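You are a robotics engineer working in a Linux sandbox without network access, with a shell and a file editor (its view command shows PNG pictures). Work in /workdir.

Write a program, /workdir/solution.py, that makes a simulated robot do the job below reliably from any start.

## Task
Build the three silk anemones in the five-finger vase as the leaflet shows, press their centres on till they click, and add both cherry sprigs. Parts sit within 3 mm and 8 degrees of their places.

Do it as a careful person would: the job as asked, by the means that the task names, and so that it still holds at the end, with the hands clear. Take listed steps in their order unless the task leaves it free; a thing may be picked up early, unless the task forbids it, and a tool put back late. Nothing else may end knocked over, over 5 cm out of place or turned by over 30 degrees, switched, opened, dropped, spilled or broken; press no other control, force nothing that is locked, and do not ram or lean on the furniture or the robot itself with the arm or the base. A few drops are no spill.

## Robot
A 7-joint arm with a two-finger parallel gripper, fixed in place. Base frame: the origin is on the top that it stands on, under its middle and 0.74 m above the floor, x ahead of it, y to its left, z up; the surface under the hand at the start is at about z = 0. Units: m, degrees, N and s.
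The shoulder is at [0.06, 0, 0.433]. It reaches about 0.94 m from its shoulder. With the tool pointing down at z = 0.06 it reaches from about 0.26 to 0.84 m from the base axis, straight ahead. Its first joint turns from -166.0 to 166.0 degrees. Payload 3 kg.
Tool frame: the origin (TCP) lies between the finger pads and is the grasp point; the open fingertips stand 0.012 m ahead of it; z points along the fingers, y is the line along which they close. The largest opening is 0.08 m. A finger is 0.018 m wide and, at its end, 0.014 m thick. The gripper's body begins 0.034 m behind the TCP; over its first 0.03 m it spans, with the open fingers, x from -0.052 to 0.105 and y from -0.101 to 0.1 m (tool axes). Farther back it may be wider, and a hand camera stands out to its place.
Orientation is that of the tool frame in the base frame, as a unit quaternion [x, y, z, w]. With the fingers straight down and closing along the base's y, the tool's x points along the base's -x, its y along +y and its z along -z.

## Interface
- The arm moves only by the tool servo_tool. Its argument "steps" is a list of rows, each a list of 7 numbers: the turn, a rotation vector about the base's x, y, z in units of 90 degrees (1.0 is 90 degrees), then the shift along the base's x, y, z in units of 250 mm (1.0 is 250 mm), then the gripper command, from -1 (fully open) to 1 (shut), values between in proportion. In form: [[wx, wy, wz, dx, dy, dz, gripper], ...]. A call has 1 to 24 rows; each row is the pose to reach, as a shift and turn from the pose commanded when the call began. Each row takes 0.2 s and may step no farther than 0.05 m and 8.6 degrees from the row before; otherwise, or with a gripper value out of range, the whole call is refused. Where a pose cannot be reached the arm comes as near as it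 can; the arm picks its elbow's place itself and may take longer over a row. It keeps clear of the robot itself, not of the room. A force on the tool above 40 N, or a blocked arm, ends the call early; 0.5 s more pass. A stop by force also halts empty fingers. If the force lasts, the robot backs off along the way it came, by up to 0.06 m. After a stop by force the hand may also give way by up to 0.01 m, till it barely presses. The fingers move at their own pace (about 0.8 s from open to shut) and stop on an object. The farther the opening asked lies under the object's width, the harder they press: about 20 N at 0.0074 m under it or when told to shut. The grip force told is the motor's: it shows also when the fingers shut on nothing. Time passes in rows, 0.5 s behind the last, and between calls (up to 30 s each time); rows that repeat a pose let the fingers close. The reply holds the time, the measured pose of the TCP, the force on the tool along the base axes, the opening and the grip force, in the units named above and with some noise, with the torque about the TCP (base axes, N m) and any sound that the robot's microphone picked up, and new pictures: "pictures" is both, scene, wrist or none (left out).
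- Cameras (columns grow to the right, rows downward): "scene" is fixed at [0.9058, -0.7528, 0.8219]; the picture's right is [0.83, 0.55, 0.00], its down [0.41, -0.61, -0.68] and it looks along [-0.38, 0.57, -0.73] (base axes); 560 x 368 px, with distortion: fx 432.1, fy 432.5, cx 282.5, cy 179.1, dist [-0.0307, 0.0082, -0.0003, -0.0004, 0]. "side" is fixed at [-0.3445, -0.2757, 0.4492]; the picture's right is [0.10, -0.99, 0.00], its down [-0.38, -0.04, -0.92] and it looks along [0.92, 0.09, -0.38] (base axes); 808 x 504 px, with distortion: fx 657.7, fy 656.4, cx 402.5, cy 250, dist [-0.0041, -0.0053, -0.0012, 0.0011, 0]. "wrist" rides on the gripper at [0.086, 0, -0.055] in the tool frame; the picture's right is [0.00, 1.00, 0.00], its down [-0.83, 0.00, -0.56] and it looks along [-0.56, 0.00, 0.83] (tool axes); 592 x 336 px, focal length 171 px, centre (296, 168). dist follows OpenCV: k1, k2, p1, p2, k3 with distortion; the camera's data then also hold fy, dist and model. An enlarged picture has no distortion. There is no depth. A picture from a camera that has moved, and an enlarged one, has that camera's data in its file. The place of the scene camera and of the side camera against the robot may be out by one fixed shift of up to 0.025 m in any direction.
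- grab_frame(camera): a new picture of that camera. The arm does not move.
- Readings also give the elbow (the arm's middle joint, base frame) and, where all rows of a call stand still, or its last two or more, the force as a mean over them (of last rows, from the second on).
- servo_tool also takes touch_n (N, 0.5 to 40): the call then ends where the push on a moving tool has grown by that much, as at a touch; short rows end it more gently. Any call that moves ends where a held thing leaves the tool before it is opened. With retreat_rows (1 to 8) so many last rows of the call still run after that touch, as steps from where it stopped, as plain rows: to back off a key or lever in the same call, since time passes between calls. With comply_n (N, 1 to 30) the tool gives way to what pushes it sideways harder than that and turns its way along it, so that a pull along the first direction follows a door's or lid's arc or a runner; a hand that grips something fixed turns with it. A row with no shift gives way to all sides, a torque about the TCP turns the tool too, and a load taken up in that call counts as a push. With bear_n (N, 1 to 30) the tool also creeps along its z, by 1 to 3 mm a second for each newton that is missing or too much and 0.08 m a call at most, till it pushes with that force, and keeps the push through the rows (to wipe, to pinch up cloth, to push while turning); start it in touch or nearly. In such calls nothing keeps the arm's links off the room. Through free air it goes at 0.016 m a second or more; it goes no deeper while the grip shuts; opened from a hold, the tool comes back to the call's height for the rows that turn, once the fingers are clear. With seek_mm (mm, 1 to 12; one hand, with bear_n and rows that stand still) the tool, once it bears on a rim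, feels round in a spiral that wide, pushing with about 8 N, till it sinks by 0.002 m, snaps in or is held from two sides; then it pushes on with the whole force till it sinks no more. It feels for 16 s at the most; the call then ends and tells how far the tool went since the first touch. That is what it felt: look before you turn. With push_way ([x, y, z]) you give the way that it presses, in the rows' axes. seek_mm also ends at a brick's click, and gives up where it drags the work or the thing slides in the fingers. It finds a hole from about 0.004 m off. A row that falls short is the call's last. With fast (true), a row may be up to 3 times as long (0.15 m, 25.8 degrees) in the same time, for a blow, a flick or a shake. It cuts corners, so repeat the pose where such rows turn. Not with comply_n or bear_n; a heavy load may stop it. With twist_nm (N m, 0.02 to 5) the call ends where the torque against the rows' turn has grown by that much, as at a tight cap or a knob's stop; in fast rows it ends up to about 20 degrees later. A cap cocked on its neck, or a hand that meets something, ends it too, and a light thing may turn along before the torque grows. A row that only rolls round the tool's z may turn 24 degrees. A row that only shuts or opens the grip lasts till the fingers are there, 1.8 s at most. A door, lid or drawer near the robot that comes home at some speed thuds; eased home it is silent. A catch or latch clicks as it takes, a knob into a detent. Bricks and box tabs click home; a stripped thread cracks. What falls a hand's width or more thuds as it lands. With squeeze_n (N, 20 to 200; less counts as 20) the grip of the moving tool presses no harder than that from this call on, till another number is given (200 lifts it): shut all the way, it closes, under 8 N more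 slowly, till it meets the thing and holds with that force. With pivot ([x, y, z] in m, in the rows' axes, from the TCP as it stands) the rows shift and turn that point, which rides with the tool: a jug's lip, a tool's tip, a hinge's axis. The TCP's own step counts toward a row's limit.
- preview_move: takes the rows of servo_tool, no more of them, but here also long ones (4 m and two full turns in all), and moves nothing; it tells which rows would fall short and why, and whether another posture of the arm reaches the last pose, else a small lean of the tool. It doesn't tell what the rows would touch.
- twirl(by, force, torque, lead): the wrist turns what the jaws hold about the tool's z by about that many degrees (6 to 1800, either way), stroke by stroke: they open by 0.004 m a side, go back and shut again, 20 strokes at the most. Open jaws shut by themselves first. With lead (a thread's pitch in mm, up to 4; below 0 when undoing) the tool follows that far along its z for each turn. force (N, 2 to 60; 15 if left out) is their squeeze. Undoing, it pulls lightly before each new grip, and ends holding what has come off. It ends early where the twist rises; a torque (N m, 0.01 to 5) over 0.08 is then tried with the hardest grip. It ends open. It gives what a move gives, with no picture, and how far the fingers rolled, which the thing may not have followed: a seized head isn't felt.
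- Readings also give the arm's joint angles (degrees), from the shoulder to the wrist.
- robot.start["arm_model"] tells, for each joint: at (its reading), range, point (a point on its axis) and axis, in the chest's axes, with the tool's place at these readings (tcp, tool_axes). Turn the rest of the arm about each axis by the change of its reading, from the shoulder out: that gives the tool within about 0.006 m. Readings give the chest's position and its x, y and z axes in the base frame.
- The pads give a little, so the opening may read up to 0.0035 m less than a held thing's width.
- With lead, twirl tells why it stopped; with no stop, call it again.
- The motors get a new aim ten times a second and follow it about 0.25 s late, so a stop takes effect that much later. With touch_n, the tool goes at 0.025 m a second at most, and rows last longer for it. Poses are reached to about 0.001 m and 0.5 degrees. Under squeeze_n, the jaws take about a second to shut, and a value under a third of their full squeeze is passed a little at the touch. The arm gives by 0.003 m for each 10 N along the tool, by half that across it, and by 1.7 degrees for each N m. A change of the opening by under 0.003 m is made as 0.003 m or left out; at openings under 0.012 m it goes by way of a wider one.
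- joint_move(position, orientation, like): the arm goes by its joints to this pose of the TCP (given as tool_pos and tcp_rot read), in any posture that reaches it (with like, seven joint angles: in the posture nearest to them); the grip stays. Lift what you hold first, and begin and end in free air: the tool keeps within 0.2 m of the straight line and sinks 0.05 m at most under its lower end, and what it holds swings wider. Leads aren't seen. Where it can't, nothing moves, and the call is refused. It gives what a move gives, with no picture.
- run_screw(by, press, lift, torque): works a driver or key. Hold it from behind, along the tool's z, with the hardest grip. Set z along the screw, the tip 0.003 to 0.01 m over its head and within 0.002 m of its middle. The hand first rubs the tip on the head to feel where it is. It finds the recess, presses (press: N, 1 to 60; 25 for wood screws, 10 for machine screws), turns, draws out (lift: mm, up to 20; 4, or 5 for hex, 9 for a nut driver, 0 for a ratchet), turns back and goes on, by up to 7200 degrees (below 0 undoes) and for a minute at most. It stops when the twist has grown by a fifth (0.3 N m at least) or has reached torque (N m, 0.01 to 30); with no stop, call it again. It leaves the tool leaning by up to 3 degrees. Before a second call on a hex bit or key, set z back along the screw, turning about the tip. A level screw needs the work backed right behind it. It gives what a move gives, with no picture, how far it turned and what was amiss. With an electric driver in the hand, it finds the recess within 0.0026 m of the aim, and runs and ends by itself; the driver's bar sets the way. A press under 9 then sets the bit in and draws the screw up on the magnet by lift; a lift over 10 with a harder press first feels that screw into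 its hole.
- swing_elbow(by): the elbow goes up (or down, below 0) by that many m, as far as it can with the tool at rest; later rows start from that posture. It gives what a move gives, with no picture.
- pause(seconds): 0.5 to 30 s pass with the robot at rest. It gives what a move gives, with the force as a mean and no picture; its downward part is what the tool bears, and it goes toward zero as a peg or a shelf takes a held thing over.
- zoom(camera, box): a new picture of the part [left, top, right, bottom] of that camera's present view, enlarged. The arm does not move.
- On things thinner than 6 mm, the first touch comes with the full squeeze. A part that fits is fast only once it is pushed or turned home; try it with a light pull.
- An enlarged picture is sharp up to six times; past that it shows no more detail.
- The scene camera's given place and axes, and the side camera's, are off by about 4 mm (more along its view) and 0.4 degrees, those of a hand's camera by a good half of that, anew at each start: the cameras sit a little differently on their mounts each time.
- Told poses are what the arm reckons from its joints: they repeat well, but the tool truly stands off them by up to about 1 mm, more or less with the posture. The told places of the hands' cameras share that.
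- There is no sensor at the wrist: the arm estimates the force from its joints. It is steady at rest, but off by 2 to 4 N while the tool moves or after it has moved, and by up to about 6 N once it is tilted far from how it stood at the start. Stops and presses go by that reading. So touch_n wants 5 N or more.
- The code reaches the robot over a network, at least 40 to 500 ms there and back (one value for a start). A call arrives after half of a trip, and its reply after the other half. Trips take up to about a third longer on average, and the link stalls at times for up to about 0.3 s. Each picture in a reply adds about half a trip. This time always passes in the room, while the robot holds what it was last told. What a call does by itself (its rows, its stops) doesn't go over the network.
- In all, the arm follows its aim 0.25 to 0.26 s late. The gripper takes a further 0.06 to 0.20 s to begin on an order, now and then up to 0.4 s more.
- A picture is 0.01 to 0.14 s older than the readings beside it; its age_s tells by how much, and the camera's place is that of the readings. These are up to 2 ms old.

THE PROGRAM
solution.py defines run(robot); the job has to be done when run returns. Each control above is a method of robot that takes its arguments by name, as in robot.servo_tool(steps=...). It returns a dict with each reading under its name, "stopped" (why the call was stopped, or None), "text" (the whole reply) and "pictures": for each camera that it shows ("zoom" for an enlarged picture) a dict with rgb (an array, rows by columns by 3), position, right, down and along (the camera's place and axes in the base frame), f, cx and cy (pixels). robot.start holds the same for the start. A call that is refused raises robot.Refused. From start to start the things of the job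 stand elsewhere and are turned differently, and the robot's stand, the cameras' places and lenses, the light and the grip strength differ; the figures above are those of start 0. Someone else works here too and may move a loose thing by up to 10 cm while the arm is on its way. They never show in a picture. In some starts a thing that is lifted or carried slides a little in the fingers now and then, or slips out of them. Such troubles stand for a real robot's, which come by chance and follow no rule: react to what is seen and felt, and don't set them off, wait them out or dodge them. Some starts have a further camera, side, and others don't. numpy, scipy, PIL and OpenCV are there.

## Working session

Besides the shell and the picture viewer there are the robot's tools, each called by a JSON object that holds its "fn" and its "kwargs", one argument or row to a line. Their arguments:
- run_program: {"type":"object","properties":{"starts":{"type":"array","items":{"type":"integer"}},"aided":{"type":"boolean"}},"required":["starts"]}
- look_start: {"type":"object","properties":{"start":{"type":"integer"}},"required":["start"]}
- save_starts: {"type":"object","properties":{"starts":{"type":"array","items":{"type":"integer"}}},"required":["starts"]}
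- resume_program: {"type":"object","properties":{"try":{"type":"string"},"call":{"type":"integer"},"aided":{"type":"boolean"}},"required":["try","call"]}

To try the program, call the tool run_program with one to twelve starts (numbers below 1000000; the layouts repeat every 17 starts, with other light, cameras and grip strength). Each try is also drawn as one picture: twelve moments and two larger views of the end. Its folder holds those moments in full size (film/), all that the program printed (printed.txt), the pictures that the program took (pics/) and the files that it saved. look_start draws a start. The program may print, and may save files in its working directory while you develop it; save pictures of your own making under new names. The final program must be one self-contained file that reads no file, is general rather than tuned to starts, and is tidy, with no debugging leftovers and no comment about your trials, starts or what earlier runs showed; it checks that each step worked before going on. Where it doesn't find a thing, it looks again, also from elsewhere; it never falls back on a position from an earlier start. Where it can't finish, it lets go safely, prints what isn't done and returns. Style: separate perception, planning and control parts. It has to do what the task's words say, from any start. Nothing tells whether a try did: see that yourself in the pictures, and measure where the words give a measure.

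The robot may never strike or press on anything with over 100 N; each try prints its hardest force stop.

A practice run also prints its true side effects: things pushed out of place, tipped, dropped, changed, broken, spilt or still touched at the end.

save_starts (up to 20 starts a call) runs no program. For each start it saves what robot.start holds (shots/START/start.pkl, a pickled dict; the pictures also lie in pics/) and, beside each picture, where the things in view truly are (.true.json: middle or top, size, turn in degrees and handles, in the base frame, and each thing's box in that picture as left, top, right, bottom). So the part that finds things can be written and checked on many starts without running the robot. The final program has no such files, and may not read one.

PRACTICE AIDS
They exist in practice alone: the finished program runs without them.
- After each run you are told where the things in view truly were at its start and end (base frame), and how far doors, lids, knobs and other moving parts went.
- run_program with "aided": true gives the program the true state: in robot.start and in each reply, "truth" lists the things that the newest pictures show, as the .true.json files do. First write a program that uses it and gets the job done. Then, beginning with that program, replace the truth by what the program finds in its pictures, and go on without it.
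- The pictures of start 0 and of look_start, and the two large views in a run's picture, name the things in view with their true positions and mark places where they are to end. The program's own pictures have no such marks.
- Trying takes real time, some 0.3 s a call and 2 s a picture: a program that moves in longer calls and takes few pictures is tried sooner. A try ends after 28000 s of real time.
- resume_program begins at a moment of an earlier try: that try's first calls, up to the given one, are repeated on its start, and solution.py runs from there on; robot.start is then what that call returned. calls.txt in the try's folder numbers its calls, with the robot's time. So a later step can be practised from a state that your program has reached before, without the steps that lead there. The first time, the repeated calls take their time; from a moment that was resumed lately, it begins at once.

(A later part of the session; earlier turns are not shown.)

{"fn": "run_program", "kwargs": {
  "starts": [157,158,159,160,161,162,163,164,165,166,167,168],
  "aided": true
}}

```text
start 157: the program ran to its end; ended at 892 s after 631 calls; force stops 0; side effects: none; picture: runs/068_start157/film.png
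truly, at the start (base frame, m): five-finger vase middle [0.524, 0.069, 0.04], turned -89.0 degrees; short flower stem middle [0.234, 0.014, 0.065], turned 0.0 degrees; calyx middle [0.334, 0.136, 0.005], turned -132.0 degrees; large petal ring middle [0.53, -0.134, 0.009], turned 62.0 degrees; small petal ring middle [0.797, 0.07, 0.008], turned -19.0 degrees; long flower stem middle [0.366, 0.014, 0.083], turned 0.0 degrees; calyx middle [0.401, -0.047, 0.005], turned 44.0 degrees; large petal ring middle [0.741, -0.072, 0.009], turned -73.0 degrees; small petal ring middle [0.635, -0.186, 0.008], turned -16.0 degrees; short flower stem middle [0.278, 0.014, 0.065], turned 0.0 degrees; calyx middle [0.242, -0.127, 0.005], turned 87.0 degrees; large petal ring middle [0.884, -0.168, 0.009], turned -155.0 degrees; small petal ring middle [0.866, 0.02, 0.008], turned -88.0 degrees; cherry blossom sprig middle [0.41, 0.014, 0.063], turned 0.0 degrees; cherry blossom sprig middle [0.322, 0.014, 0.063], turned 0.0 degrees; flower centre middle [0.391, -0.098, 0.01], turned 17.0 degrees
truly, at the end (base frame, m): five-finger vase middle [0.524, 0.069, 0.04], turned -89.0 degrees; short flower stem middle [0.522, 0.162, 0.106], turned -37.0 degrees; large petal ring middle [0.526, -0.038, 0.155], turned 50.0 degrees; small petal ring middle [0.525, -0.039, 0.158], turned -58.0 degrees; long flower stem middle [0.523, 0.069, 0.126], turned -19.0 degrees; calyx middle [0.524, 0.069, 0.182], turned -14.0 degrees; large petal ring middle [0.523, 0.069, 0.196], turned -70.0 degrees; small petal ring middle [0.524, 0.069, 0.199], turned -19.0 degrees; short flower stem middle [0.525, -0.023, 0.106], turned 5.0 degrees; calyx middle [0.522, 0.173, 0.142], turned 106.0 degrees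; large petal ring middle [0.521, 0.177, 0.156], turned -92.0 degrees; small petal ring middle [0.522, 0.178, 0.158], turned -36.0 degrees; cherry blossom sprig middle [0.524, 0.023, 0.105], turned -149.0 degrees; cherry blossom sprig middle [0.523, 0.116, 0.105], turned 60.0 degrees; flower centre middle [0.525, -0.041, 0.165], turned 5.0 degrees; flower centre middle [0.522, 0.179, 0.165], turned 164.0 degrees
Done: three anemones and two sprigs stand in the vase.

start 158: the program ran to its end; ended at 1023 s after 696 calls; force stops 0; side effects: none; picture: runs/068_start158/film.png
truly, at the start (base frame, m): five-finger vase middle [0.572, 0.391, 0.04], turned -49.0 degrees; short flower stem middle [0.181, 0.083, 0.065], turned 30.0 degrees; calyx middle [0.318, 0.044, 0.005], turned 102.0 degrees; large petal ring middle [0.689, 0.421, 0.009], turned -98.0 degrees; small petal ring middle [0.686, 0.248, 0.008], turned -158.0 degrees; long flower stem middle [0.296, 0.148, 0.083], turned 30.0 degrees; calyx middle [0.44, 0.047, 0.005], turned -94.0 degrees; large petal ring middle [0.579, 0.541, 0.009], turned -59.0 degrees; small petal ring middle [0.338, 0.278, 0.008], turned 43.0 degrees; short flower stem middle [0.22, 0.104, 0.065], turned 30.0 degrees; calyx middle [0.299, 0.334, 0.005], turned -136.0 degrees; large petal ring middle [0.61, 0.2, 0.009], turned 40.0 degrees; small petal ring middle [0.782, 0.344, 0.008], turned 53.0 degrees; cherry blossom sprig middle [0.334, 0.169, 0.063], turned 30.0 degrees; cherry blossom sprig middle [0.258, 0.126, 0.063], turned 30.0 degrees; flower centre middle [0.327, -0.09, 0.01], turned -104.0 degrees
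truly, at the end (base frame, m): five-finger vase middle [0.572, 0.391, 0.04], turned -49.0 degrees; short flower stem middle [0.511, 0.46, 0.106], turned 28.0 degrees; calyx middle [0.572, 0.391, 0.182], turned 141.0 degrees; large petal ring middle [0.643, 0.31, 0.156], turned -127.0 degrees; small petal ring middle [0.643, 0.31, 0.159], turned -119.0 degrees; long flower stem middle [0.572, 0.391, 0.126], turned 7.0 degrees; calyx middle [0.504, 0.468, 0.142], turned -43.0 degrees; large petal ring middle [0.572, 0.391, 0.196], turned -87.0 degrees; small petal ring middle [0.571, 0.391, 0.199], turned 22.0 degrees; short flower stem middle [0.633, 0.321, 0.106], turned 90.0 degrees; calyx middle [0.64, 0.313, 0.142], turned -160.0 degrees; large petal ring middle [0.501, 0.471, 0.156], turned 80.0 degrees; small petal ring middle [0.5, 0.472, 0.158], turned 145.0 degrees; cherry blossom sprig middle [0.602, 0.356, 0.105], turned 10.0 degrees; cherry blossom sprig middle [0.541, 0.425, 0.105], turned 101.0 degrees; flower centre middle [0.572, 0.391, 0.206], turned -58.0 degrees
Done: three anemones and two sprigs stand in the vase.

start 159: the program ran to its end; ended at 802 s after 664 calls; force stops 0; side effects: none; picture: runs/068_start159/film.png
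truly, at the start (base frame, m): five-finger vase middle [0.36, -0.308, 0.04], turned -93.0 degrees; short flower stem middle [-0.067, -0.206, 0.065], turned 7.0 degrees; calyx middle [0.306, -0.057, 0.005], turned -26.0 degrees; large petal ring middle [0.62, -0.384, 0.009], turned 157.0 degrees; small petal ring middle [0.702, -0.188, 0.008], turned 69.0 degrees; long flower stem middle [0.064, -0.189, 0.083], turned 7.0 degrees; calyx middle [-0.16, -0.267, 0.005], turned -148.0 degrees; large petal ring middle [0.557, -0.27, 0.009], turned -47.0 degrees; small petal ring middle [0.202, -0.333, 0.008], turned -43.0 degrees; short flower stem middle [-0.023, -0.2, 0.065], turned 7.0 degrees; calyx middle [0.129, -0.357, 0.005], turned 97.0 degrees; large petal ring middle [0.196, -0.216, 0.009], turned -28.0 degrees; small petal ring middle [0.759, -0.309, 0.008], turned -6.0 degrees; cherry blossom sprig middle [0.108, -0.183, 0.063], turned 7.0 degrees; cherry blossom sprig middle [0.021, -0.194, 0.063], turned 7.0 degrees; flower centre middle [0.186, -0.085, 0.01], turned 162.0 degrees
truly, at the end (base frame, m): five-finger vase middle [0.36, -0.308, 0.04], turned -93.0 degrees; short flower stem middle [0.355, -0.401, 0.106], turned 84.0 degrees; calyx middle [0.36, -0.309, 0.182], turned -65.0 degrees; large petal ring middle [0.354, -0.416, 0.155], turned 121.0 degrees; small petal ring middle [0.354, -0.417, 0.158], turned 20.0 degrees; long flower stem middle [0.36, -0.308, 0.126], turned 39.0 degrees; calyx middle [0.366, -0.204, 0.142], turned -131.0 degrees; large petal ring middle [0.361, -0.308, 0.196], turned -137.0 degrees; small petal ring middle [0.36, -0.309, 0.199], turned -54.0 degrees; short flower stem middle [0.365, -0.216, 0.106], turned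 118.0 degrees; calyx middle [0.354, -0.412, 0.142], turned 122.0 degrees; large petal ring middle [0.366, -0.2, 0.155], turned -38.0 degrees; small petal ring middle [0.366, -0.199, 0.158], turned 91.0 degrees; cherry blossom sprig middle [0.363, -0.262, 0.105], turned 147.0 degrees; cherry blossom sprig middle [0.357, -0.354, 0.106], turned 43.0 degrees; flower centre middle [0.36, -0.308, 0.206], turned 124.0 degrees
Done: three anemones and two sprigs stand in the vase.

start 160: the program ran to its end; ended at 944 s after 735 calls; force stops 0; side effects: none; picture: runs/068_start160/film.png
truly, at the start (base frame, m): five-finger vase middle [0.379, -0.204, 0.04], turned 11.0 degrees; short flower stem middle [0.028, -0.207, 0.065], turned 5.0 degrees; calyx middle [0.217, -0.377, 0.005], turned 62.0 degrees; large petal ring middle [0.55, -0.301, 0.009], turned 158.0 degrees; small petal ring middle [0.43, -0.317, 0.008], turned -92.0 degrees; long flower stem middle [0.159, -0.195, 0.083], turned 5.0 degrees; calyx middle [0.532, -0.215, 0.005], turned 90.0 degrees; large petal ring middle [0.819, -0.333, 0.009], turned 98.0 degrees; small petal ring middle [0.709, -0.339, 0.008], turned -122.0 degrees; short flower stem middle [0.071, -0.203, 0.065], turned 5.0 degrees; calyx middle [0.228, -0.303, 0.005], turned -101.0 degrees; large petal ring middle [0.456, -0.09, 0.009], turned -132.0 degrees; small petal ring middle [0.673, -0.132, 0.008], turned 64.0 degrees; cherry blossom sprig middle [0.203, -0.191, 0.063], turned 5.0 degrees; cherry blossom sprig middle [0.115, -0.199, 0.063], turned 5.0 degrees; flower centre middle [0.234, -0.064, 0.01], turned 138.0 degrees
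truly, at the end (base frame, m): five-finger vase middle [0.379, -0.204, 0.04], turned 11.0 degrees; short flower stem middle [0.288, -0.221, 0.106], turned 121.0 degrees; calyx middle [0.481, -0.184, 0.142], turned 73.0 degrees; large petal ring middle [0.273, -0.224, 0.155], turned 159.0 degrees; small petal ring middle [0.273, -0.225, 0.159], turned -54.0 degrees; long flower stem middle [0.379, -0.204, 0.126], turned 17.0 degrees; calyx middle [0.277, -0.224, 0.142], turned 52.0 degrees; large petal ring middle [0.379, -0.205, 0.196], turned -71.0 degrees; small petal ring middle [0.379, -0.204, 0.199], turned -122.0 degrees; short flower stem middle [0.47, -0.187, 0.106], turned 101.0 degrees; calyx middle [0.379, -0.204, 0.182], turned -102.0 degrees; large petal ring middle [0.485, -0.184, 0.155], turned -149.0 degrees; small petal ring middle [0.486, -0.184, 0.158], turned 57.0 degrees; cherry blossom sprig middle [0.425, -0.196, 0.105], turned -169.0 degrees; cherry blossom sprig middle [0.333, -0.213, 0.105], turned -79.0 degrees; flower centre middle [0.379, -0.204, 0.206], turned 107.0 degrees
Done: three anemones and two sprigs stand in the vase.

start 161: the program ran to its end; ended at 792 s after 504 calls; force stops 0; side effects: none; picture: runs/068_start161/film.png
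truly, at the start (base frame, m): five-finger vase middle [0.46, -0.08, 0.04], turned 13.0 degrees; short flower stem middle [0.186, 0.076, 0.065], turned -10.0 degrees; calyx middle [0.308, -0.212, 0.005], turned -22.0 degrees; large petal ring middle [0.696, -0.239, 0.009], turned -39.0 degrees; small petal ring middle [0.648, -0.141, 0.008], turned -94.0 degrees; long flower stem middle [0.316, 0.053, 0.083], turned -10.0 degrees; calyx middle [0.102, -0.146, 0.005], turned -22.0 degrees; large petal ring middle [0.644, -0.022, 0.009], turned 116.0 degrees; small petal ring middle [0.59, -0.227, 0.008], turned -52.0 degrees; short flower stem middle [0.23, 0.068, 0.065], turned -10.0 degrees; calyx middle [0.185, -0.189, 0.005], turned 167.0 degrees; large petal ring middle [0.456, -0.24, 0.009], turned 122.0 degrees; small petal ring middle [0.794, -0.255, 0.008], turned -44.0 degrees; cherry blossom sprig middle [0.359, 0.045, 0.063], turned -10.0 degrees; cherry blossom sprig middle [0.273, 0.061, 0.063], turned -10.0 degrees; flower centre middle [0.375, -0.174, 0.01], turned -166.0 degrees
truly, at the end (base frame, m): five-finger vase middle [0.46, -0.08, 0.04], turned 13.0 degrees; short flower stem middle [0.55, -0.059, 0.106], turned -60.0 degrees; calyx middle [0.359, -0.105, 0.142], turned 16.0 degrees; large petal ring middle [0.355, -0.106, 0.155], turned -49.0 degrees; small petal ring middle [0.354, -0.106, 0.158], turned -83.0 degrees; long flower stem middle [0.46, -0.08, 0.126], turned -39.0 degrees; calyx middle [0.054, -0.129, 0.005], turned -32.0 degrees; large petal ring middle [0.644, -0.022, 0.009], turned 116.0 degrees; small petal ring middle [0.59, -0.227, 0.008], turned -52.0 degrees; short flower stem middle [0.37, -0.102, 0.106],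 turned -47.0 degrees; calyx middle [0.561, -0.056, 0.142], turned -163.0 degrees; large petal ring middle [0.564, -0.055, 0.156], turned 122.0 degrees; small petal ring middle [0.566, -0.055, 0.158], turned -15.0 degrees; cherry blossom sprig middle [0.415, -0.091, 0.105], turned -22.0 degrees; cherry blossom sprig middle [0.505, -0.07, 0.105], turned 166.0 degrees; flower centre middle [0.567, -0.055, 0.165], turned -128.0 degrees
Not done: the calyx for tube 3: it is out of the hand's reach.
Not done: the white large ring for tube 3: the part under it is lacking.
Not done: the white small ring for tube 3: the part under it is lacking.
Not done: the centre for tube 3: the part under it is lacking.

start 162: the program ran to its end; ended at 783 s after 629 calls; force stops 0; side effects: none; picture: runs/068_start162/film.png
truly, at the start (base frame, m): five-finger vase middle [0.439, -0.241, 0.04], turned -9.0 degrees; short flower stem middle [0.092, -0.161, 0.065], turned -1.0 degrees; calyx middle [0.285, -0.36, 0.005], turned 35.0 degrees; large petal ring middle [0.672, -0.285, 0.009], turned 131.0 degrees; small petal ring middle [0.796, -0.104, 0.008], turned 151.0 degrees; long flower stem middle [0.224, -0.163, 0.083], turned -1.0 degrees; calyx middle [0.284, -0.303, 0.005], turned 5.0 degrees; large petal ring middle [0.79, -0.262, 0.009], turned -111.0 degrees; small petal ring middle [0.576, -0.402, 0.008], turned -72.0 degrees; short flower stem middle [0.136, -0.161, 0.065], turned -1.0 degrees; calyx middle [0.339, -0.116, 0.005], turned 26.0 degrees; large petal ring middle [0.393, -0.367, 0.009], turned -87.0 degrees; small petal ring middle [0.423, -0.075, 0.008], turned -43.0 degrees; cherry blossom sprig middle [0.268, -0.164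, 0.063], turned -1.0 degrees; cherry blossom sprig middle [0.18, -0.162, 0.063], turned -1.0 degrees; flower centre middle [0.233, -0.03, 0.01], turned -40.0 degrees
truly, at the end (base frame, m): five-finger vase middle [0.439, -0.241, 0.04], turned -9.0 degrees; short flower stem middle [0.53, -0.256, 0.106], turned 58.0 degrees; calyx middle [0.336, -0.225, 0.142], turned 98.0 degrees; large petal ring middle [0.545, -0.258, 0.155], turned 128.0 degrees; small petal ring middle [0.546, -0.258, 0.158], turned 147.0 degrees; long flower stem middle [0.439, -0.241, 0.126], turned -2.0 degrees; calyx middle [0.541, -0.257, 0.142], turned 36.0 degrees; large petal ring middle [0.438, -0.241, 0.196], turned -131.0 degrees; small petal ring middle [0.439, -0.241, 0.199], turned -60.0 degrees; short flower stem middle [0.347, -0.226, 0.106], turned -9.0 degrees; calyx middle [0.438, -0.242, 0.182], turned -4.0 degrees; large petal ring middle [0.332, -0.224, 0.155], turned -37.0 degrees; small petal ring middle [0.331, -0.224, 0.158], turned -61.0 degrees; cherry blossom sprig middle [0.393, -0.233, 0.105], turned 23.0 degrees; cherry blossom sprig middle [0.484, -0.248, 0.105], turned 15.0 degrees; flower centre middle [0.439, -0.241, 0.206], turned -101.0 degrees
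Done: three anemones and two sprigs stand in the vase.

start 163: the program ran to its end; ended at 864 s after 702 calls; force stops 0; side effects: none; picture: runs/068_start163/film.png
truly, at the start (base frame, m): five-finger vase middle [0.484, -0.325, 0.04], turned -4.0 degrees; short flower stem middle [0.076, -0.246, 0.065], turned 12.0 degrees; calyx middle [0.338, -0.371, 0.005], turned -2.0 degrees; large petal ring middle [0.658, -0.273, 0.009], turned -142.0 degrees; small petal ring middle [0.677, -0.129, 0.008], turned -82.0 degrees; long flower stem middle [0.205, -0.219, 0.083], turned 12.0 degrees; calyx middle [0.036, -0.309, 0.005], turned 66.0 degrees; large petal ring middle [0.782, -0.306, 0.009], turned 91.0 degrees; small petal ring middle [0.872, -0.162, 0.008], turned 174.0 degrees; short flower stem middle [0.119, -0.237, 0.065], turned 12.0 degrees; calyx middle [0.239, -0.344, 0.005], turned 27.0 degrees; large petal ring middle [0.539, -0.142, 0.009], turned 56.0 degrees; small petal ring middle [0.695, -0.375, 0.008], turned 29.0 degrees; cherry blossom sprig middle [0.248, -0.21, 0.063], turned 12.0 degrees; cherry blossom sprig middle [0.162, -0.228, 0.063], turned 12.0 degrees; flower centre middle [0.444, -0.248, 0.01], turned -46.0 degrees
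truly, at the end (base frame, m): five-finger vase middle [0.484, -0.325, 0.04], turned -4.0 degrees; short flower stem middle [0.577, -0.332, 0.106], turned 74.0 degrees; calyx middle [0.484, -0.325, 0.182], turned 44.0 degrees; large petal ring middle [0.592, -0.333, 0.156], turned 169.0 degrees; small petal ring middle [0.592, -0.333, 0.158], turned -81.0 degrees; long flower stem middle [0.485, -0.325, 0.126], turned -1.0 degrees; calyx middle [0.381, -0.318, 0.142], turned 116.0 degrees; large petal ring middle [0.484, -0.325, 0.196], turned 79.0 degrees; small petal ring middle [0.485, -0.325, 0.199], turned -76.0 degrees; short flower stem middle [0.392, -0.319, 0.106], turned 103.0 degrees; calyx middle [0.588, -0.332, 0.142], turned 58.0 degrees; large petal ring middle [0.377, -0.317, 0.156], turned 51.0 degrees; small petal ring middle [0.377, -0.318, 0.158], turned 27.0 degrees; cherry blossom sprig middle [0.531, -0.328, 0.105], turned 83.0 degrees; cherry blossom sprig middle [0.439, -0.322, 0.106], turned -114.0 degrees; flower centre middle [0.484, -0.325, 0.206], turned -16.0 degrees
Done: three anemones and two sprigs stand in the vase.

start 164: the program ran to its end; ended at 819 s after 635 calls; force stops 0; side effects: none; picture: runs/068_start164/film.png
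truly, at the start (base frame, m): five-finger vase middle [0.374, -0.292, 0.04], turned 168.0 degrees; short flower stem middle [0.153, -0.191, 0.065], turned 0.0 degrees; calyx middle [0.095, -0.279, 0.005], turned -75.0 degrees; large petal ring middle [0.753, -0.262, 0.009], turned 31.0 degrees; small petal ring middle [0.776, -0.405, 0.008], turned -158.0 degrees; long flower stem middle [0.285, -0.192, 0.083], turned 0.0 degrees; calyx middle [0.205, -0.257, 0.005], turned -62.0 degrees; large petal ring middle [0.641, -0.284, 0.009], turned 137.0 degrees; small petal ring middle [0.514, -0.404, 0.008], turned 149.0 degrees; short flower stem middle [0.197, -0.192, 0.065], turned 0.0 degrees; calyx middle [0.169, -0.386, 0.005], turned -54.0 degrees; large petal ring middle [0.52, -0.098, 0.009], turned 62.0 degrees; small petal ring middle [0.624, -0.191, 0.008], turned -138.0 degrees; cherry blossom sprig middle [0.329, -0.192, 0.063], turned 0.0 degrees; cherry blossom sprig middle [0.241, -0.192, 0.063], turned 0.0 degrees; flower centre middle [0.149, -0.269, 0.01], turned 140.0 degrees
truly, at the end (base frame, m): five-finger vase middle [0.374, -0.292, 0.04], turned 168.0 degrees; short flower stem middle [0.284, -0.273, 0.106], turned 0.0 degrees; calyx middle [0.273, -0.271, 0.142], turned -95.0 degrees; large petal ring middle [0.479, -0.315, 0.156], turned 25.0 degrees; small petal ring middle [0.48, -0.315, 0.158], turned -147.0 degrees; long flower stem middle [0.374, -0.292, 0.126], turned -40.0 degrees; calyx middle [0.374, -0.292, 0.182], turned -1.0 degrees; large petal ring middle [0.374, -0.293, 0.196], turned 57.0 degrees; small petal ring middle [0.374, -0.293, 0.199], turned 147.0 degrees; short flower stem middle [0.464, -0.312, 0.106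], turned -35.0 degrees; calyx middle [0.475, -0.314, 0.142], turned -36.0 degrees; large petal ring middle [0.269, -0.27, 0.156], turned -135.0 degrees; small petal ring middle [0.269, -0.269, 0.158], turned 33.0 degrees; cherry blossom sprig middle [0.419, -0.302, 0.105], turned 108.0 degrees; cherry blossom sprig middle [0.329, -0.283, 0.105], turned 48.0 degrees; flower centre middle [0.267, -0.269, 0.165], turned -152.0 degrees
Done: three anemones and two sprigs stand in the vase.

start 165: the program ran to its end; ended at 1071 s after 678 calls; force stops 0; side effects: none; picture: runs/068_start165/film.png
truly, at the start (base frame, m): five-finger vase middle [0.394, -0.004, 0.04], turned -79.0 degrees; short flower stem middle [0.066, -0.169, 0.065], turned -6.0 degrees; calyx middle [0.233, -0.265, 0.005], turned 31.0 degrees; large petal ring middle [0.76, -0.308, 0.009], turned -168.0 degrees; small petal ring middle [0.532, -0.364, 0.008], turned -27.0 degrees; long flower stem middle [0.197, -0.183, 0.083], turned -6.0 degrees; calyx middle [0.3, -0.049, 0.005], turned 120.0 degrees; large petal ring middle [0.605, -0.223, 0.009], turned -90.0 degrees; small petal ring middle [0.859, -0.165, 0.008], turned 72.0 degrees; short flower stem middle [0.11, -0.174, 0.065], turned -6.0 degrees; calyx middle [0.428, -0.216, 0.005], turned 77.0 degrees; large petal ring middle [0.702, -0.198, 0.009], turned 120.0 degrees; small petal ring middle [0.607, -0.298, 0.008], turned -11.0 degrees; cherry blossom sprig middle [0.241, -0.187, 0.063], turned -6.0 degrees; cherry blossom sprig middle [0.153, -0.178, 0.063], turned -6.0 degrees; flower centre middle [0.343, -0.338, 0.01], turned -145.0 degrees
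truly, at the end (base frame, m): five-finger vase middle [0.394, -0.004, 0.04], turned -79.0 degrees; short flower stem middle [0.411, -0.095, 0.106], turned 94.0 degrees; calyx middle [0.414, -0.106, 0.142], turned 60.0 degrees; large petal ring middle [0.414, -0.11, 0.156], turned -177.0 degrees; small petal ring middle [0.414, -0.111, 0.158], turned -28.0 degrees; long flower stem middle [0.394, -0.004, 0.126], turned 43.0 degrees; calyx middle [0.394, -0.004, 0.182], turned 93.0 degrees; large petal ring middle [0.394, -0.004, 0.196], turned -69.0 degrees; small petal ring middle [0.394, -0.004, 0.199], turned -68.0 degrees; short flower stem middle [0.376, 0.087, 0.106], turned 11.0 degrees; calyx middle [0.374, 0.099, 0.142], turned 101.0 degrees; large petal ring middle [0.374, 0.102, 0.155], turned -179.0 degrees; small petal ring middle [0.373, 0.103, 0.158], turned 89.0 degrees; cherry blossom sprig middle [0.402, -0.049, 0.105], turned 16.0 degrees; cherry blossom sprig middle [0.385, 0.041, 0.105], turned 134.0 degrees; flower centre middle [0.373, 0.104, 0.165], turned -22.0 degrees
Done: three anemones and two sprigs stand in the vase.

start 166: the program ran to its end; ended at 849 s after 678 calls; force stops 0; side effects: none; picture: runs/068_start166/film.png
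truly, at the start (base frame, m): five-finger vase middle [0.36, -0.176, 0.04], turned 97.0 degrees; short flower stem middle [0.042, -0.283, 0.065], turned 14.0 degrees; calyx middle [0.361, -0.374, 0.005], turned -121.0 degrees; large petal ring middle [0.667, -0.127, 0.009], turned 27.0 degrees; small petal ring middle [0.502, -0.379, 0.008], turned 118.0 degrees; long flower stem middle [0.17, -0.252, 0.083], turned 14.0 degrees; calyx middle [0.174, -0.364, 0.005], turned 1.0 degrees; large petal ring middle [0.663, -0.351, 0.009], turned 67.0 degrees; small petal ring middle [0.863, -0.17, 0.008], turned -2.0 degrees; short flower stem middle [0.084, -0.273, 0.065], turned 14.0 degrees; calyx middle [0.11, -0.426, 0.005], turned -16.0 degrees; large petal ring middle [0.554, -0.275, 0.009], turned 66.0 degrees; small petal ring middle [0.77, -0.321, 0.008], turned -69.0 degrees; cherry blossom sprig middle [0.213, -0.241, 0.063], turned 14.0 degrees; cherry blossom sprig middle [0.127, -0.262, 0.063], turned 14.0 degrees; flower centre middle [0.192, -0.076, 0.01], turned 106.0 degrees
truly, at the end (base frame, m): five-finger vase middle [0.36, -0.176, 0.04], turned 97.0 degrees; short flower stem middle [0.371, -0.268, 0.106], turned 128.0 degrees; calyx middle [0.347, -0.073, 0.142], turned -91.0 degrees; large petal ring middle [0.373, -0.284, 0.155], turned -36.0 degrees; small petal ring middle [0.373, -0.284, 0.158], turned 111.0 degrees; long flower stem middle [0.36, -0.176, 0.126], turned 34.0 degrees; calyx middle [0.36, -0.177, 0.182], turned 131.0 degrees; large petal ring middle [0.36, -0.176, 0.196], turned 70.0 degrees; small petal ring middle [0.36, -0.176, 0.199], turned 177.0 degrees; short flower stem middle [0.349, -0.084, 0.106], turned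 115.0 degrees; calyx middle [0.372, -0.28, 0.142], turned 6.0 degrees; large petal ring middle [0.347, -0.069, 0.156], turned 118.0 degrees; small petal ring middle [0.347, -0.069, 0.158], turned 58.0 degrees; cherry blossom sprig middle [0.365, -0.222, 0.106], turned 18.0 degrees; cherry blossom sprig middle [0.354, -0.13, 0.105], turned 156.0 degrees; flower centre middle [0.373, -0.286, 0.165], turned 63.0 degrees
Done: three anemones and two sprigs stand in the vase.

start 167: the program ran to its end; ended at 1008 s after 673 calls; force stops 0; side effects: none; picture: runs/068_start167/film.png
truly, at the start (base frame, m): five-finger vase middle [0.393, -0.195, 0.04], turned -180.0 degrees; short flower stem middle [0.064, -0.153, 0.065], turned -6.0 degrees; calyx middle [-0.019, -0.188, 0.005], turned 17.0 degrees; large petal ring middle [0.403, -0.397, 0.009], turned -15.0 degrees; small petal ring middle [0.716, -0.273, 0.008], turned -37.0 degrees; long flower stem middle [0.195, -0.167, 0.083], turned -6.0 degrees; calyx middle [0.394, -0.096, 0.005], turned 112.0 degrees; large petal ring middle [0.831, -0.208, 0.009], turned 25.0 degrees; small petal ring middle [0.556, -0.246, 0.008], turned -12.0 degrees; short flower stem middle [0.108, -0.157, 0.065], turned -6.0 degrees; calyx middle [0.271, -0.408, 0.005], turned 153.0 degrees; large petal ring middle [0.559, -0.361, 0.009], turned 108.0 degrees; small petal ring middle [0.748, -0.403, 0.008], turned -32.0 degrees; cherry blossom sprig middle [0.239, -0.171, 0.063], turned -6.0 degrees; cherry blossom sprig middle [0.152, -0.162, 0.063], turned -6.0 degrees; flower centre middle [0.188, -0.034, 0.01], turned 127.0 degrees
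truly, at the end (base frame, m): five-finger vase middle [0.393, -0.195, 0.04], turned -180.0 degrees; short flower stem middle [0.3, -0.195, 0.106], turned 31.0 degrees; calyx middle [0.393, -0.195, 0.182], turned 85.0 degrees; large petal ring middle [0.285, -0.195, 0.155], turned 15.0 degrees; small petal ring middle [0.284, -0.196, 0.158], turned -10.0 degrees; long flower stem middle [0.393, -0.195, 0.126], turned 14.0 degrees; calyx middle [0.497, -0.194, 0.142], turned 113.0 degrees; large petal ring middle [0.392, -0.195, 0.196], turned 125.0 degrees; small petal ring middle [0.393, -0.195, 0.199], turned -54.0 degrees; short flower stem middle [0.485, -0.195, 0.106], turned 81.0 degrees; calyx middle [0.289, -0.195, 0.142], turned 171.0 degrees; large petal ring middle [0.5, -0.195, 0.156], turned 109.0 degrees; small petal ring middle [0.501, -0.194, 0.158], turned -2.0 degrees; cherry blossom sprig middle [0.439, -0.195, 0.105], turned 151.0 degrees; cherry blossom sprig middle [0.347, -0.195, 0.105], turned 91.0 degrees; flower centre middle [0.503, -0.195, 0.165], turned -4.0 degrees
Done: three anemones and two sprigs stand in the vase.

start 168: the program ran to its end; ended at 1052 s after 627 calls; force stops 0; side effects: none; picture: runs/068_start168/film.png
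truly, at the start (base frame, m): five-finger vase middle [0.518, -0.197, 0.04], turned 92.0 degrees; short flower stem middle [0.202, -0.087, 0.065], turned -2.0 degrees; calyx middle [0.204, -0.268, 0.005], turned -54.0 degrees; large petal ring middle [0.804, -0.042, 0.009], turned 76.0 degrees; small petal ring middle [0.784, -0.195, 0.008], turned -163.0 degrees; long flower stem middle [0.334, -0.091, 0.083], turned -2.0 degrees; calyx middle [0.17, -0.323, 0.005], turned 99.0 degrees; large petal ring middle [0.701, -0.308, 0.009], turned -153.0 degrees; small petal ring middle [0.613, -0.296, 0.008], turned 94.0 degrees; short flower stem middle [0.246, -0.088, 0.065], turned -2.0 degrees; calyx middle [0.449, -0.021, 0.005], turned -33.0 degrees; large petal ring middle [0.64, -0.103, 0.009], turned -134.0 degrees; small petal ring middle [0.83, -0.128, 0.008], turned 2.0 degrees; cherry blossom sprig middle [0.378, -0.092, 0.063], turned -2.0 degrees; cherry blossom sprig middle [0.29, -0.089, 0.063], turned -2.0 degrees; flower centre middle [0.343, -0.23, 0.01], turned 26.0 degrees
truly, at the end (base frame, m): five-finger vase middle [0.518, -0.197, 0.04], turned 92.0 degrees; short flower stem middle [0.514, -0.105, 0.106], turned -15.0 degrees; calyx middle [0.518, -0.198, 0.182], turned -57.0 degrees; large petal ring middle [0.522, -0.304, 0.156], turned 35.0 degrees; small petal ring middle [0.522, -0.306, 0.158], turned 159.0 degrees; long flower stem middle [0.518, -0.198, 0.126], turned -32.0 degrees; calyx middle [0.513, -0.094, 0.142], turned 178.0 degrees; large petal ring middle [0.517, -0.198, 0.196], turned -164.0 degrees; small petal ring middle [0.518, -0.198, 0.199], turned 123.0 degrees; short flower stem middle [0.521, -0.29, 0.106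], turned -15.0 degrees; calyx middle [0.522, -0.301, 0.142], turned -73.0 degrees; large petal ring middle [0.513, -0.09, 0.156], turned -177.0 degrees; small petal ring middle [0.513, -0.089, 0.158], turned 47.0 degrees; cherry blossom sprig middle [0.52, -0.243, 0.106], turned -75.0 degrees; cherry blossom sprig middle [0.516, -0.151, 0.105], turned 85.0 degrees; flower centre middle [0.522, -0.307, 0.165], turned 15.0 degrees
Done: three anemones and two sprigs stand in the vase.
```

```bash
cd /workdir; python3 dev/rep.py 68 | cut -c1-900; wc -l dev/src/*.py; ls
```

```text
068_start157  
  4 large ring blue: [287] slid 7.6 w 56.8 held [-13.72 -1.97 18.35] [ 0.61 0.13 -0.78];
  low: at[20]0.28 at[20]0.25 at[20]0.23 at[20]0.23 at[20]0.26 at[20]0.33 at[20]0.24 at[20]0.23 at[20]0.26 at[27]0.24 at[27]0.23 at[27]0.26 at[27]0.23 at[27]0.19 at[27]0.18 at[27]0.11 at[27]0.21 at[27]0.23 still_held[109]0.33
068_start158  
  : [35] set_down red large ring; [51] find red large ring [0.48 0.28 0.01]; [59] FALLEN large ring (array([480.57, 275.03, 9. ]), array([0., 0., 1.])) 0.96;
  0 short stem green: [100] elbow swung 0.088 0.045 [ 3. 14. 23. 170. -14. 28. 12.] [ 2. -1. 31. 172. 3. 38. 0.];
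068_start159  
  2 long stem green: [47] slid 5.3 w 4.8 held [ 96.65 -0.01 108.31] [-0.66 0. -0.75];
  0 short stem green: [89] slid 5.6 w 4.7 held [58.57 -0.7 91.51] [-0.54 0. -0.84];
  4 short stem green: [134] slid 6.8 w 4.6 held [74.43 -0.36 79.19] [-0.68 0. -0.74];
  3 sprig pink: [656] sees_home false; [657] release Missing the sprig isn't where it should be;
  low: <genexpr><pin[116]0.34 <genexpr><pin[116]0.33
068_start160  
  0 short stem green: [76] slid 6.6 w 4.6 held [73.91 -0.13 80.23] [-0.67 0. -0.74];
  4 short stem green: [118] slid 6.3 w 4.6 held [74.26 -0.51 79.63] [-0.68 0. -0.74];
  4 large ring blue: [306] sees_home false; [307] release false; [307] place Trouble the blue large ring doesn't go on; [307] set_down blue large ring; [320] find blue large ring [ 0.58 -0.27 0.01]; [329] FALLEN large ring (array([ 576.54, -269.38, 9. ]), array([0., 0., 1.])) 0.94;
  0 centre dark: [536] elbow swung 0.077 0.032 [-94. -22. 53. 172. 72. 32. -28.] [-96. -8. 56. 169. 77. 19. -34.]; [538] elbow swung 0.1 0.04 [-96. -4. 56. 168. 78. 16. -36.] [-93. -22. 52. 172. 71. 32. -27.];
  1 sprig pink: [643] slid 6.3 w 16.7 held [76.91 -2.19 84.24] [-0.67 0.02 -0.74]; [655] sees_home false; [656] release Missing the sprig isn't where it should be;
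  3 sprig pink: [687] slid 5.7 w 17.0 held [89.99 0.7 69.85] [-0.79 -0.01 -0.61]; [697] still_holds false; [698] insert false; [727] sees_home false; [728] release Missing the sprig isn't where it should be;
  low: sits_home<sees_home[69]0.31 <genexpr><pin[91]0.44 <genexpr><pin[91]0.44
068_start161  
  : [37] pick Missing the calyx isn't where it should be; [37] find green calyx [ 0.11 -0.15 0.01]; [51] FALLEN calyx (array([ 54.42, -128.96, 5. ]), array([0., 0., 1.])) 0.91; [51] shift Lost it is out of the hand's reach;
  2 calyx green: [233] shift Lost it is out of the hand's reach; [233] GAVE UP it is out of the hand's reach;
  low: at[12]0.02 at[13]0.00 at[14]0.00 <genexpr><pin[64]0.33
068_start162  
  4 short stem green: [110] slid 7.3 w 4.6 held [74.38 -0.03 79.54] [-0.68 -0. -0.73];
068_start163  
  2 long stem green: [47] slid 4.0 w 4.9 held [ 51.55 0.05 133.68] [-0.36 -0. -0.93];
  0 short stem green: [93] slid 5.1 w 4.9 held [57.9 -0.52 92.74] [-0.53 -0. -0.85];
  4 short stem green: [134] slid 5.1 w 4.9 held [58.19 -0.43 92.8 ] [-0.53 0. -0.85];
  0 centre dark: [490] pick Missing the centre isn't where it should be; [490] find dark centre [ 0.19 -0.38 0.01]; [498] FALLEN centre (array([ 241.04, -425.6 , 10.15]), array([0., 0., 1.])) 0.61;
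  3 sprig pink: [696] DEPTH sprig 3 16.3 19.6;
  low: at[100]0.07
068_start164  
  0 short stem green: [75] slid 5.0 w 4.8 held [57.39 -0.09 91.96] [-0.53 -0. -0.85];
  4 short stem green: [110] slid 5.3 w 4.9 held [57.5 -0.14 92.17] [-0.53 -0. -0.85];
  2 large ring white: [317] posture off [-76. -0. 37. 151. 4. 28. -19.] [ 32. -0. -32. 0. 0. -0. -0.]; [318] posture off [-88. 0. 45. 151. -1. 29. -12.] [ 42. -0. -42. -0. 1. 0. -0.];
  0 centre dark: [443] pick Missing the centre isn't where it should be; [443] find dark centre [ 0.35 -0.09 0.01]; [453] FALLEN centre (array([ 418.98, -143.91, 10.15]), array([0., 0., 1.])) 0.63;
  low: at[99]0.01
068_start165  
  0 short stem green: [85] slid 6.6 w 4.8 held [85.73 -0.43 65.49] [-0.8 0. -0.59];
  4 short stem green: [124] slid 5.2 w 4.8 held [73.06 0.36 80.56] [-0.67 0. -0.74];
  2 small ring white: [461] sees_home false; [462] release Missing the white small ring isn't where it should be;
  0 centre dark: [496] posture off [ 49. -0. -71. 154. 20. 37. 40.] [-82. 0. 82. 0. 0. -0. -0.];
  2 centre dark: [554] pick Missing the centre isn't where it should be; [554] find dark centre [ 0. -0.22 0.01]; [565] FALLEN centre (array([ -2.46, -158.6 , 10.15]), array([0., 0., 1.])) 0.7;
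  1 sprig pink: [620] elbow swung 0.092 0.046 [ -3. 17. -35. 163. 38. 28. -15.] [ 4. 2. -50. 167. 10. 32. 4.];
  low: at[114]0.02 at[115]0.03 at[116]0.00
068_start166  
  : [33] set_down centre; [47] find dark centre [ 0.55 -0.15 0.01]; [56] FALLEN centre None 0.3; [60] FALLEN centre (array([ 551.2 , -152.24, 10.15]), array([0., 0., 1.])) 0.6;
068_start167  
  : [36] set_down centre; [51] find dark centre [0.38 0.05 0.01]; [63] FALLEN centre (array([383.63, 50.03, 10.15]), array([0., 0., 1.])) 0.68;
  0 short stem green: [117] held not seen;
  low: <genexpr><pin[78]0.40 <genexpr><pin[106]0.33 <genexpr><pin[106]0.32 at[131]0.00 at[131]0.00 at[131]0.00 at[131]0.00 at[131]0.00 at[131]0.00 at[131]0.00 at[131]0.00 at[131]0.00 at[131]0.00 at[134]0.00 at[134]0.00 at[134]0.00 at[134]0.00 at[134]0.00 at[134]0.00 at[134]0.00 at[134]0.00 at[134]0.00 at[134]0.00
068_start168  
  0 short stem green: [66] elbow swung 0.092 0.045 [ 18. 19. -35. 164. 29. 37. -197.] [ 23. 4. -48. 168. 8. 43. -183.; [80] slid 5.7 w 4.7 held [58.7 -0.04 91.45] [-0.54 0. -0.84];
  4 short stem green: [116] slid 6.3 w 4.7 held [73.35 -0.6 79.41] [-0.67 0. -0.74];
    14 dev/src/00_head.py
   113 dev/src/10_geometry.py
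   189 dev/src/15_things.py
   130 dev/src/20_pictures.py
   229 dev/src/22_survey.py
   249 dev/src/24_fit.py
   370 dev/src/26_parts.py
   474 dev/src/30_kinematics.py
   296 dev/src/34_plans.py
   144 dev/src/40_control.py
    78 dev/src/42_mover.py
   222 dev/src/46_lookout.py
   368 dev/src/50_task.py
  2876 total
dev
pics
runs
shots
solution.py
start0
```

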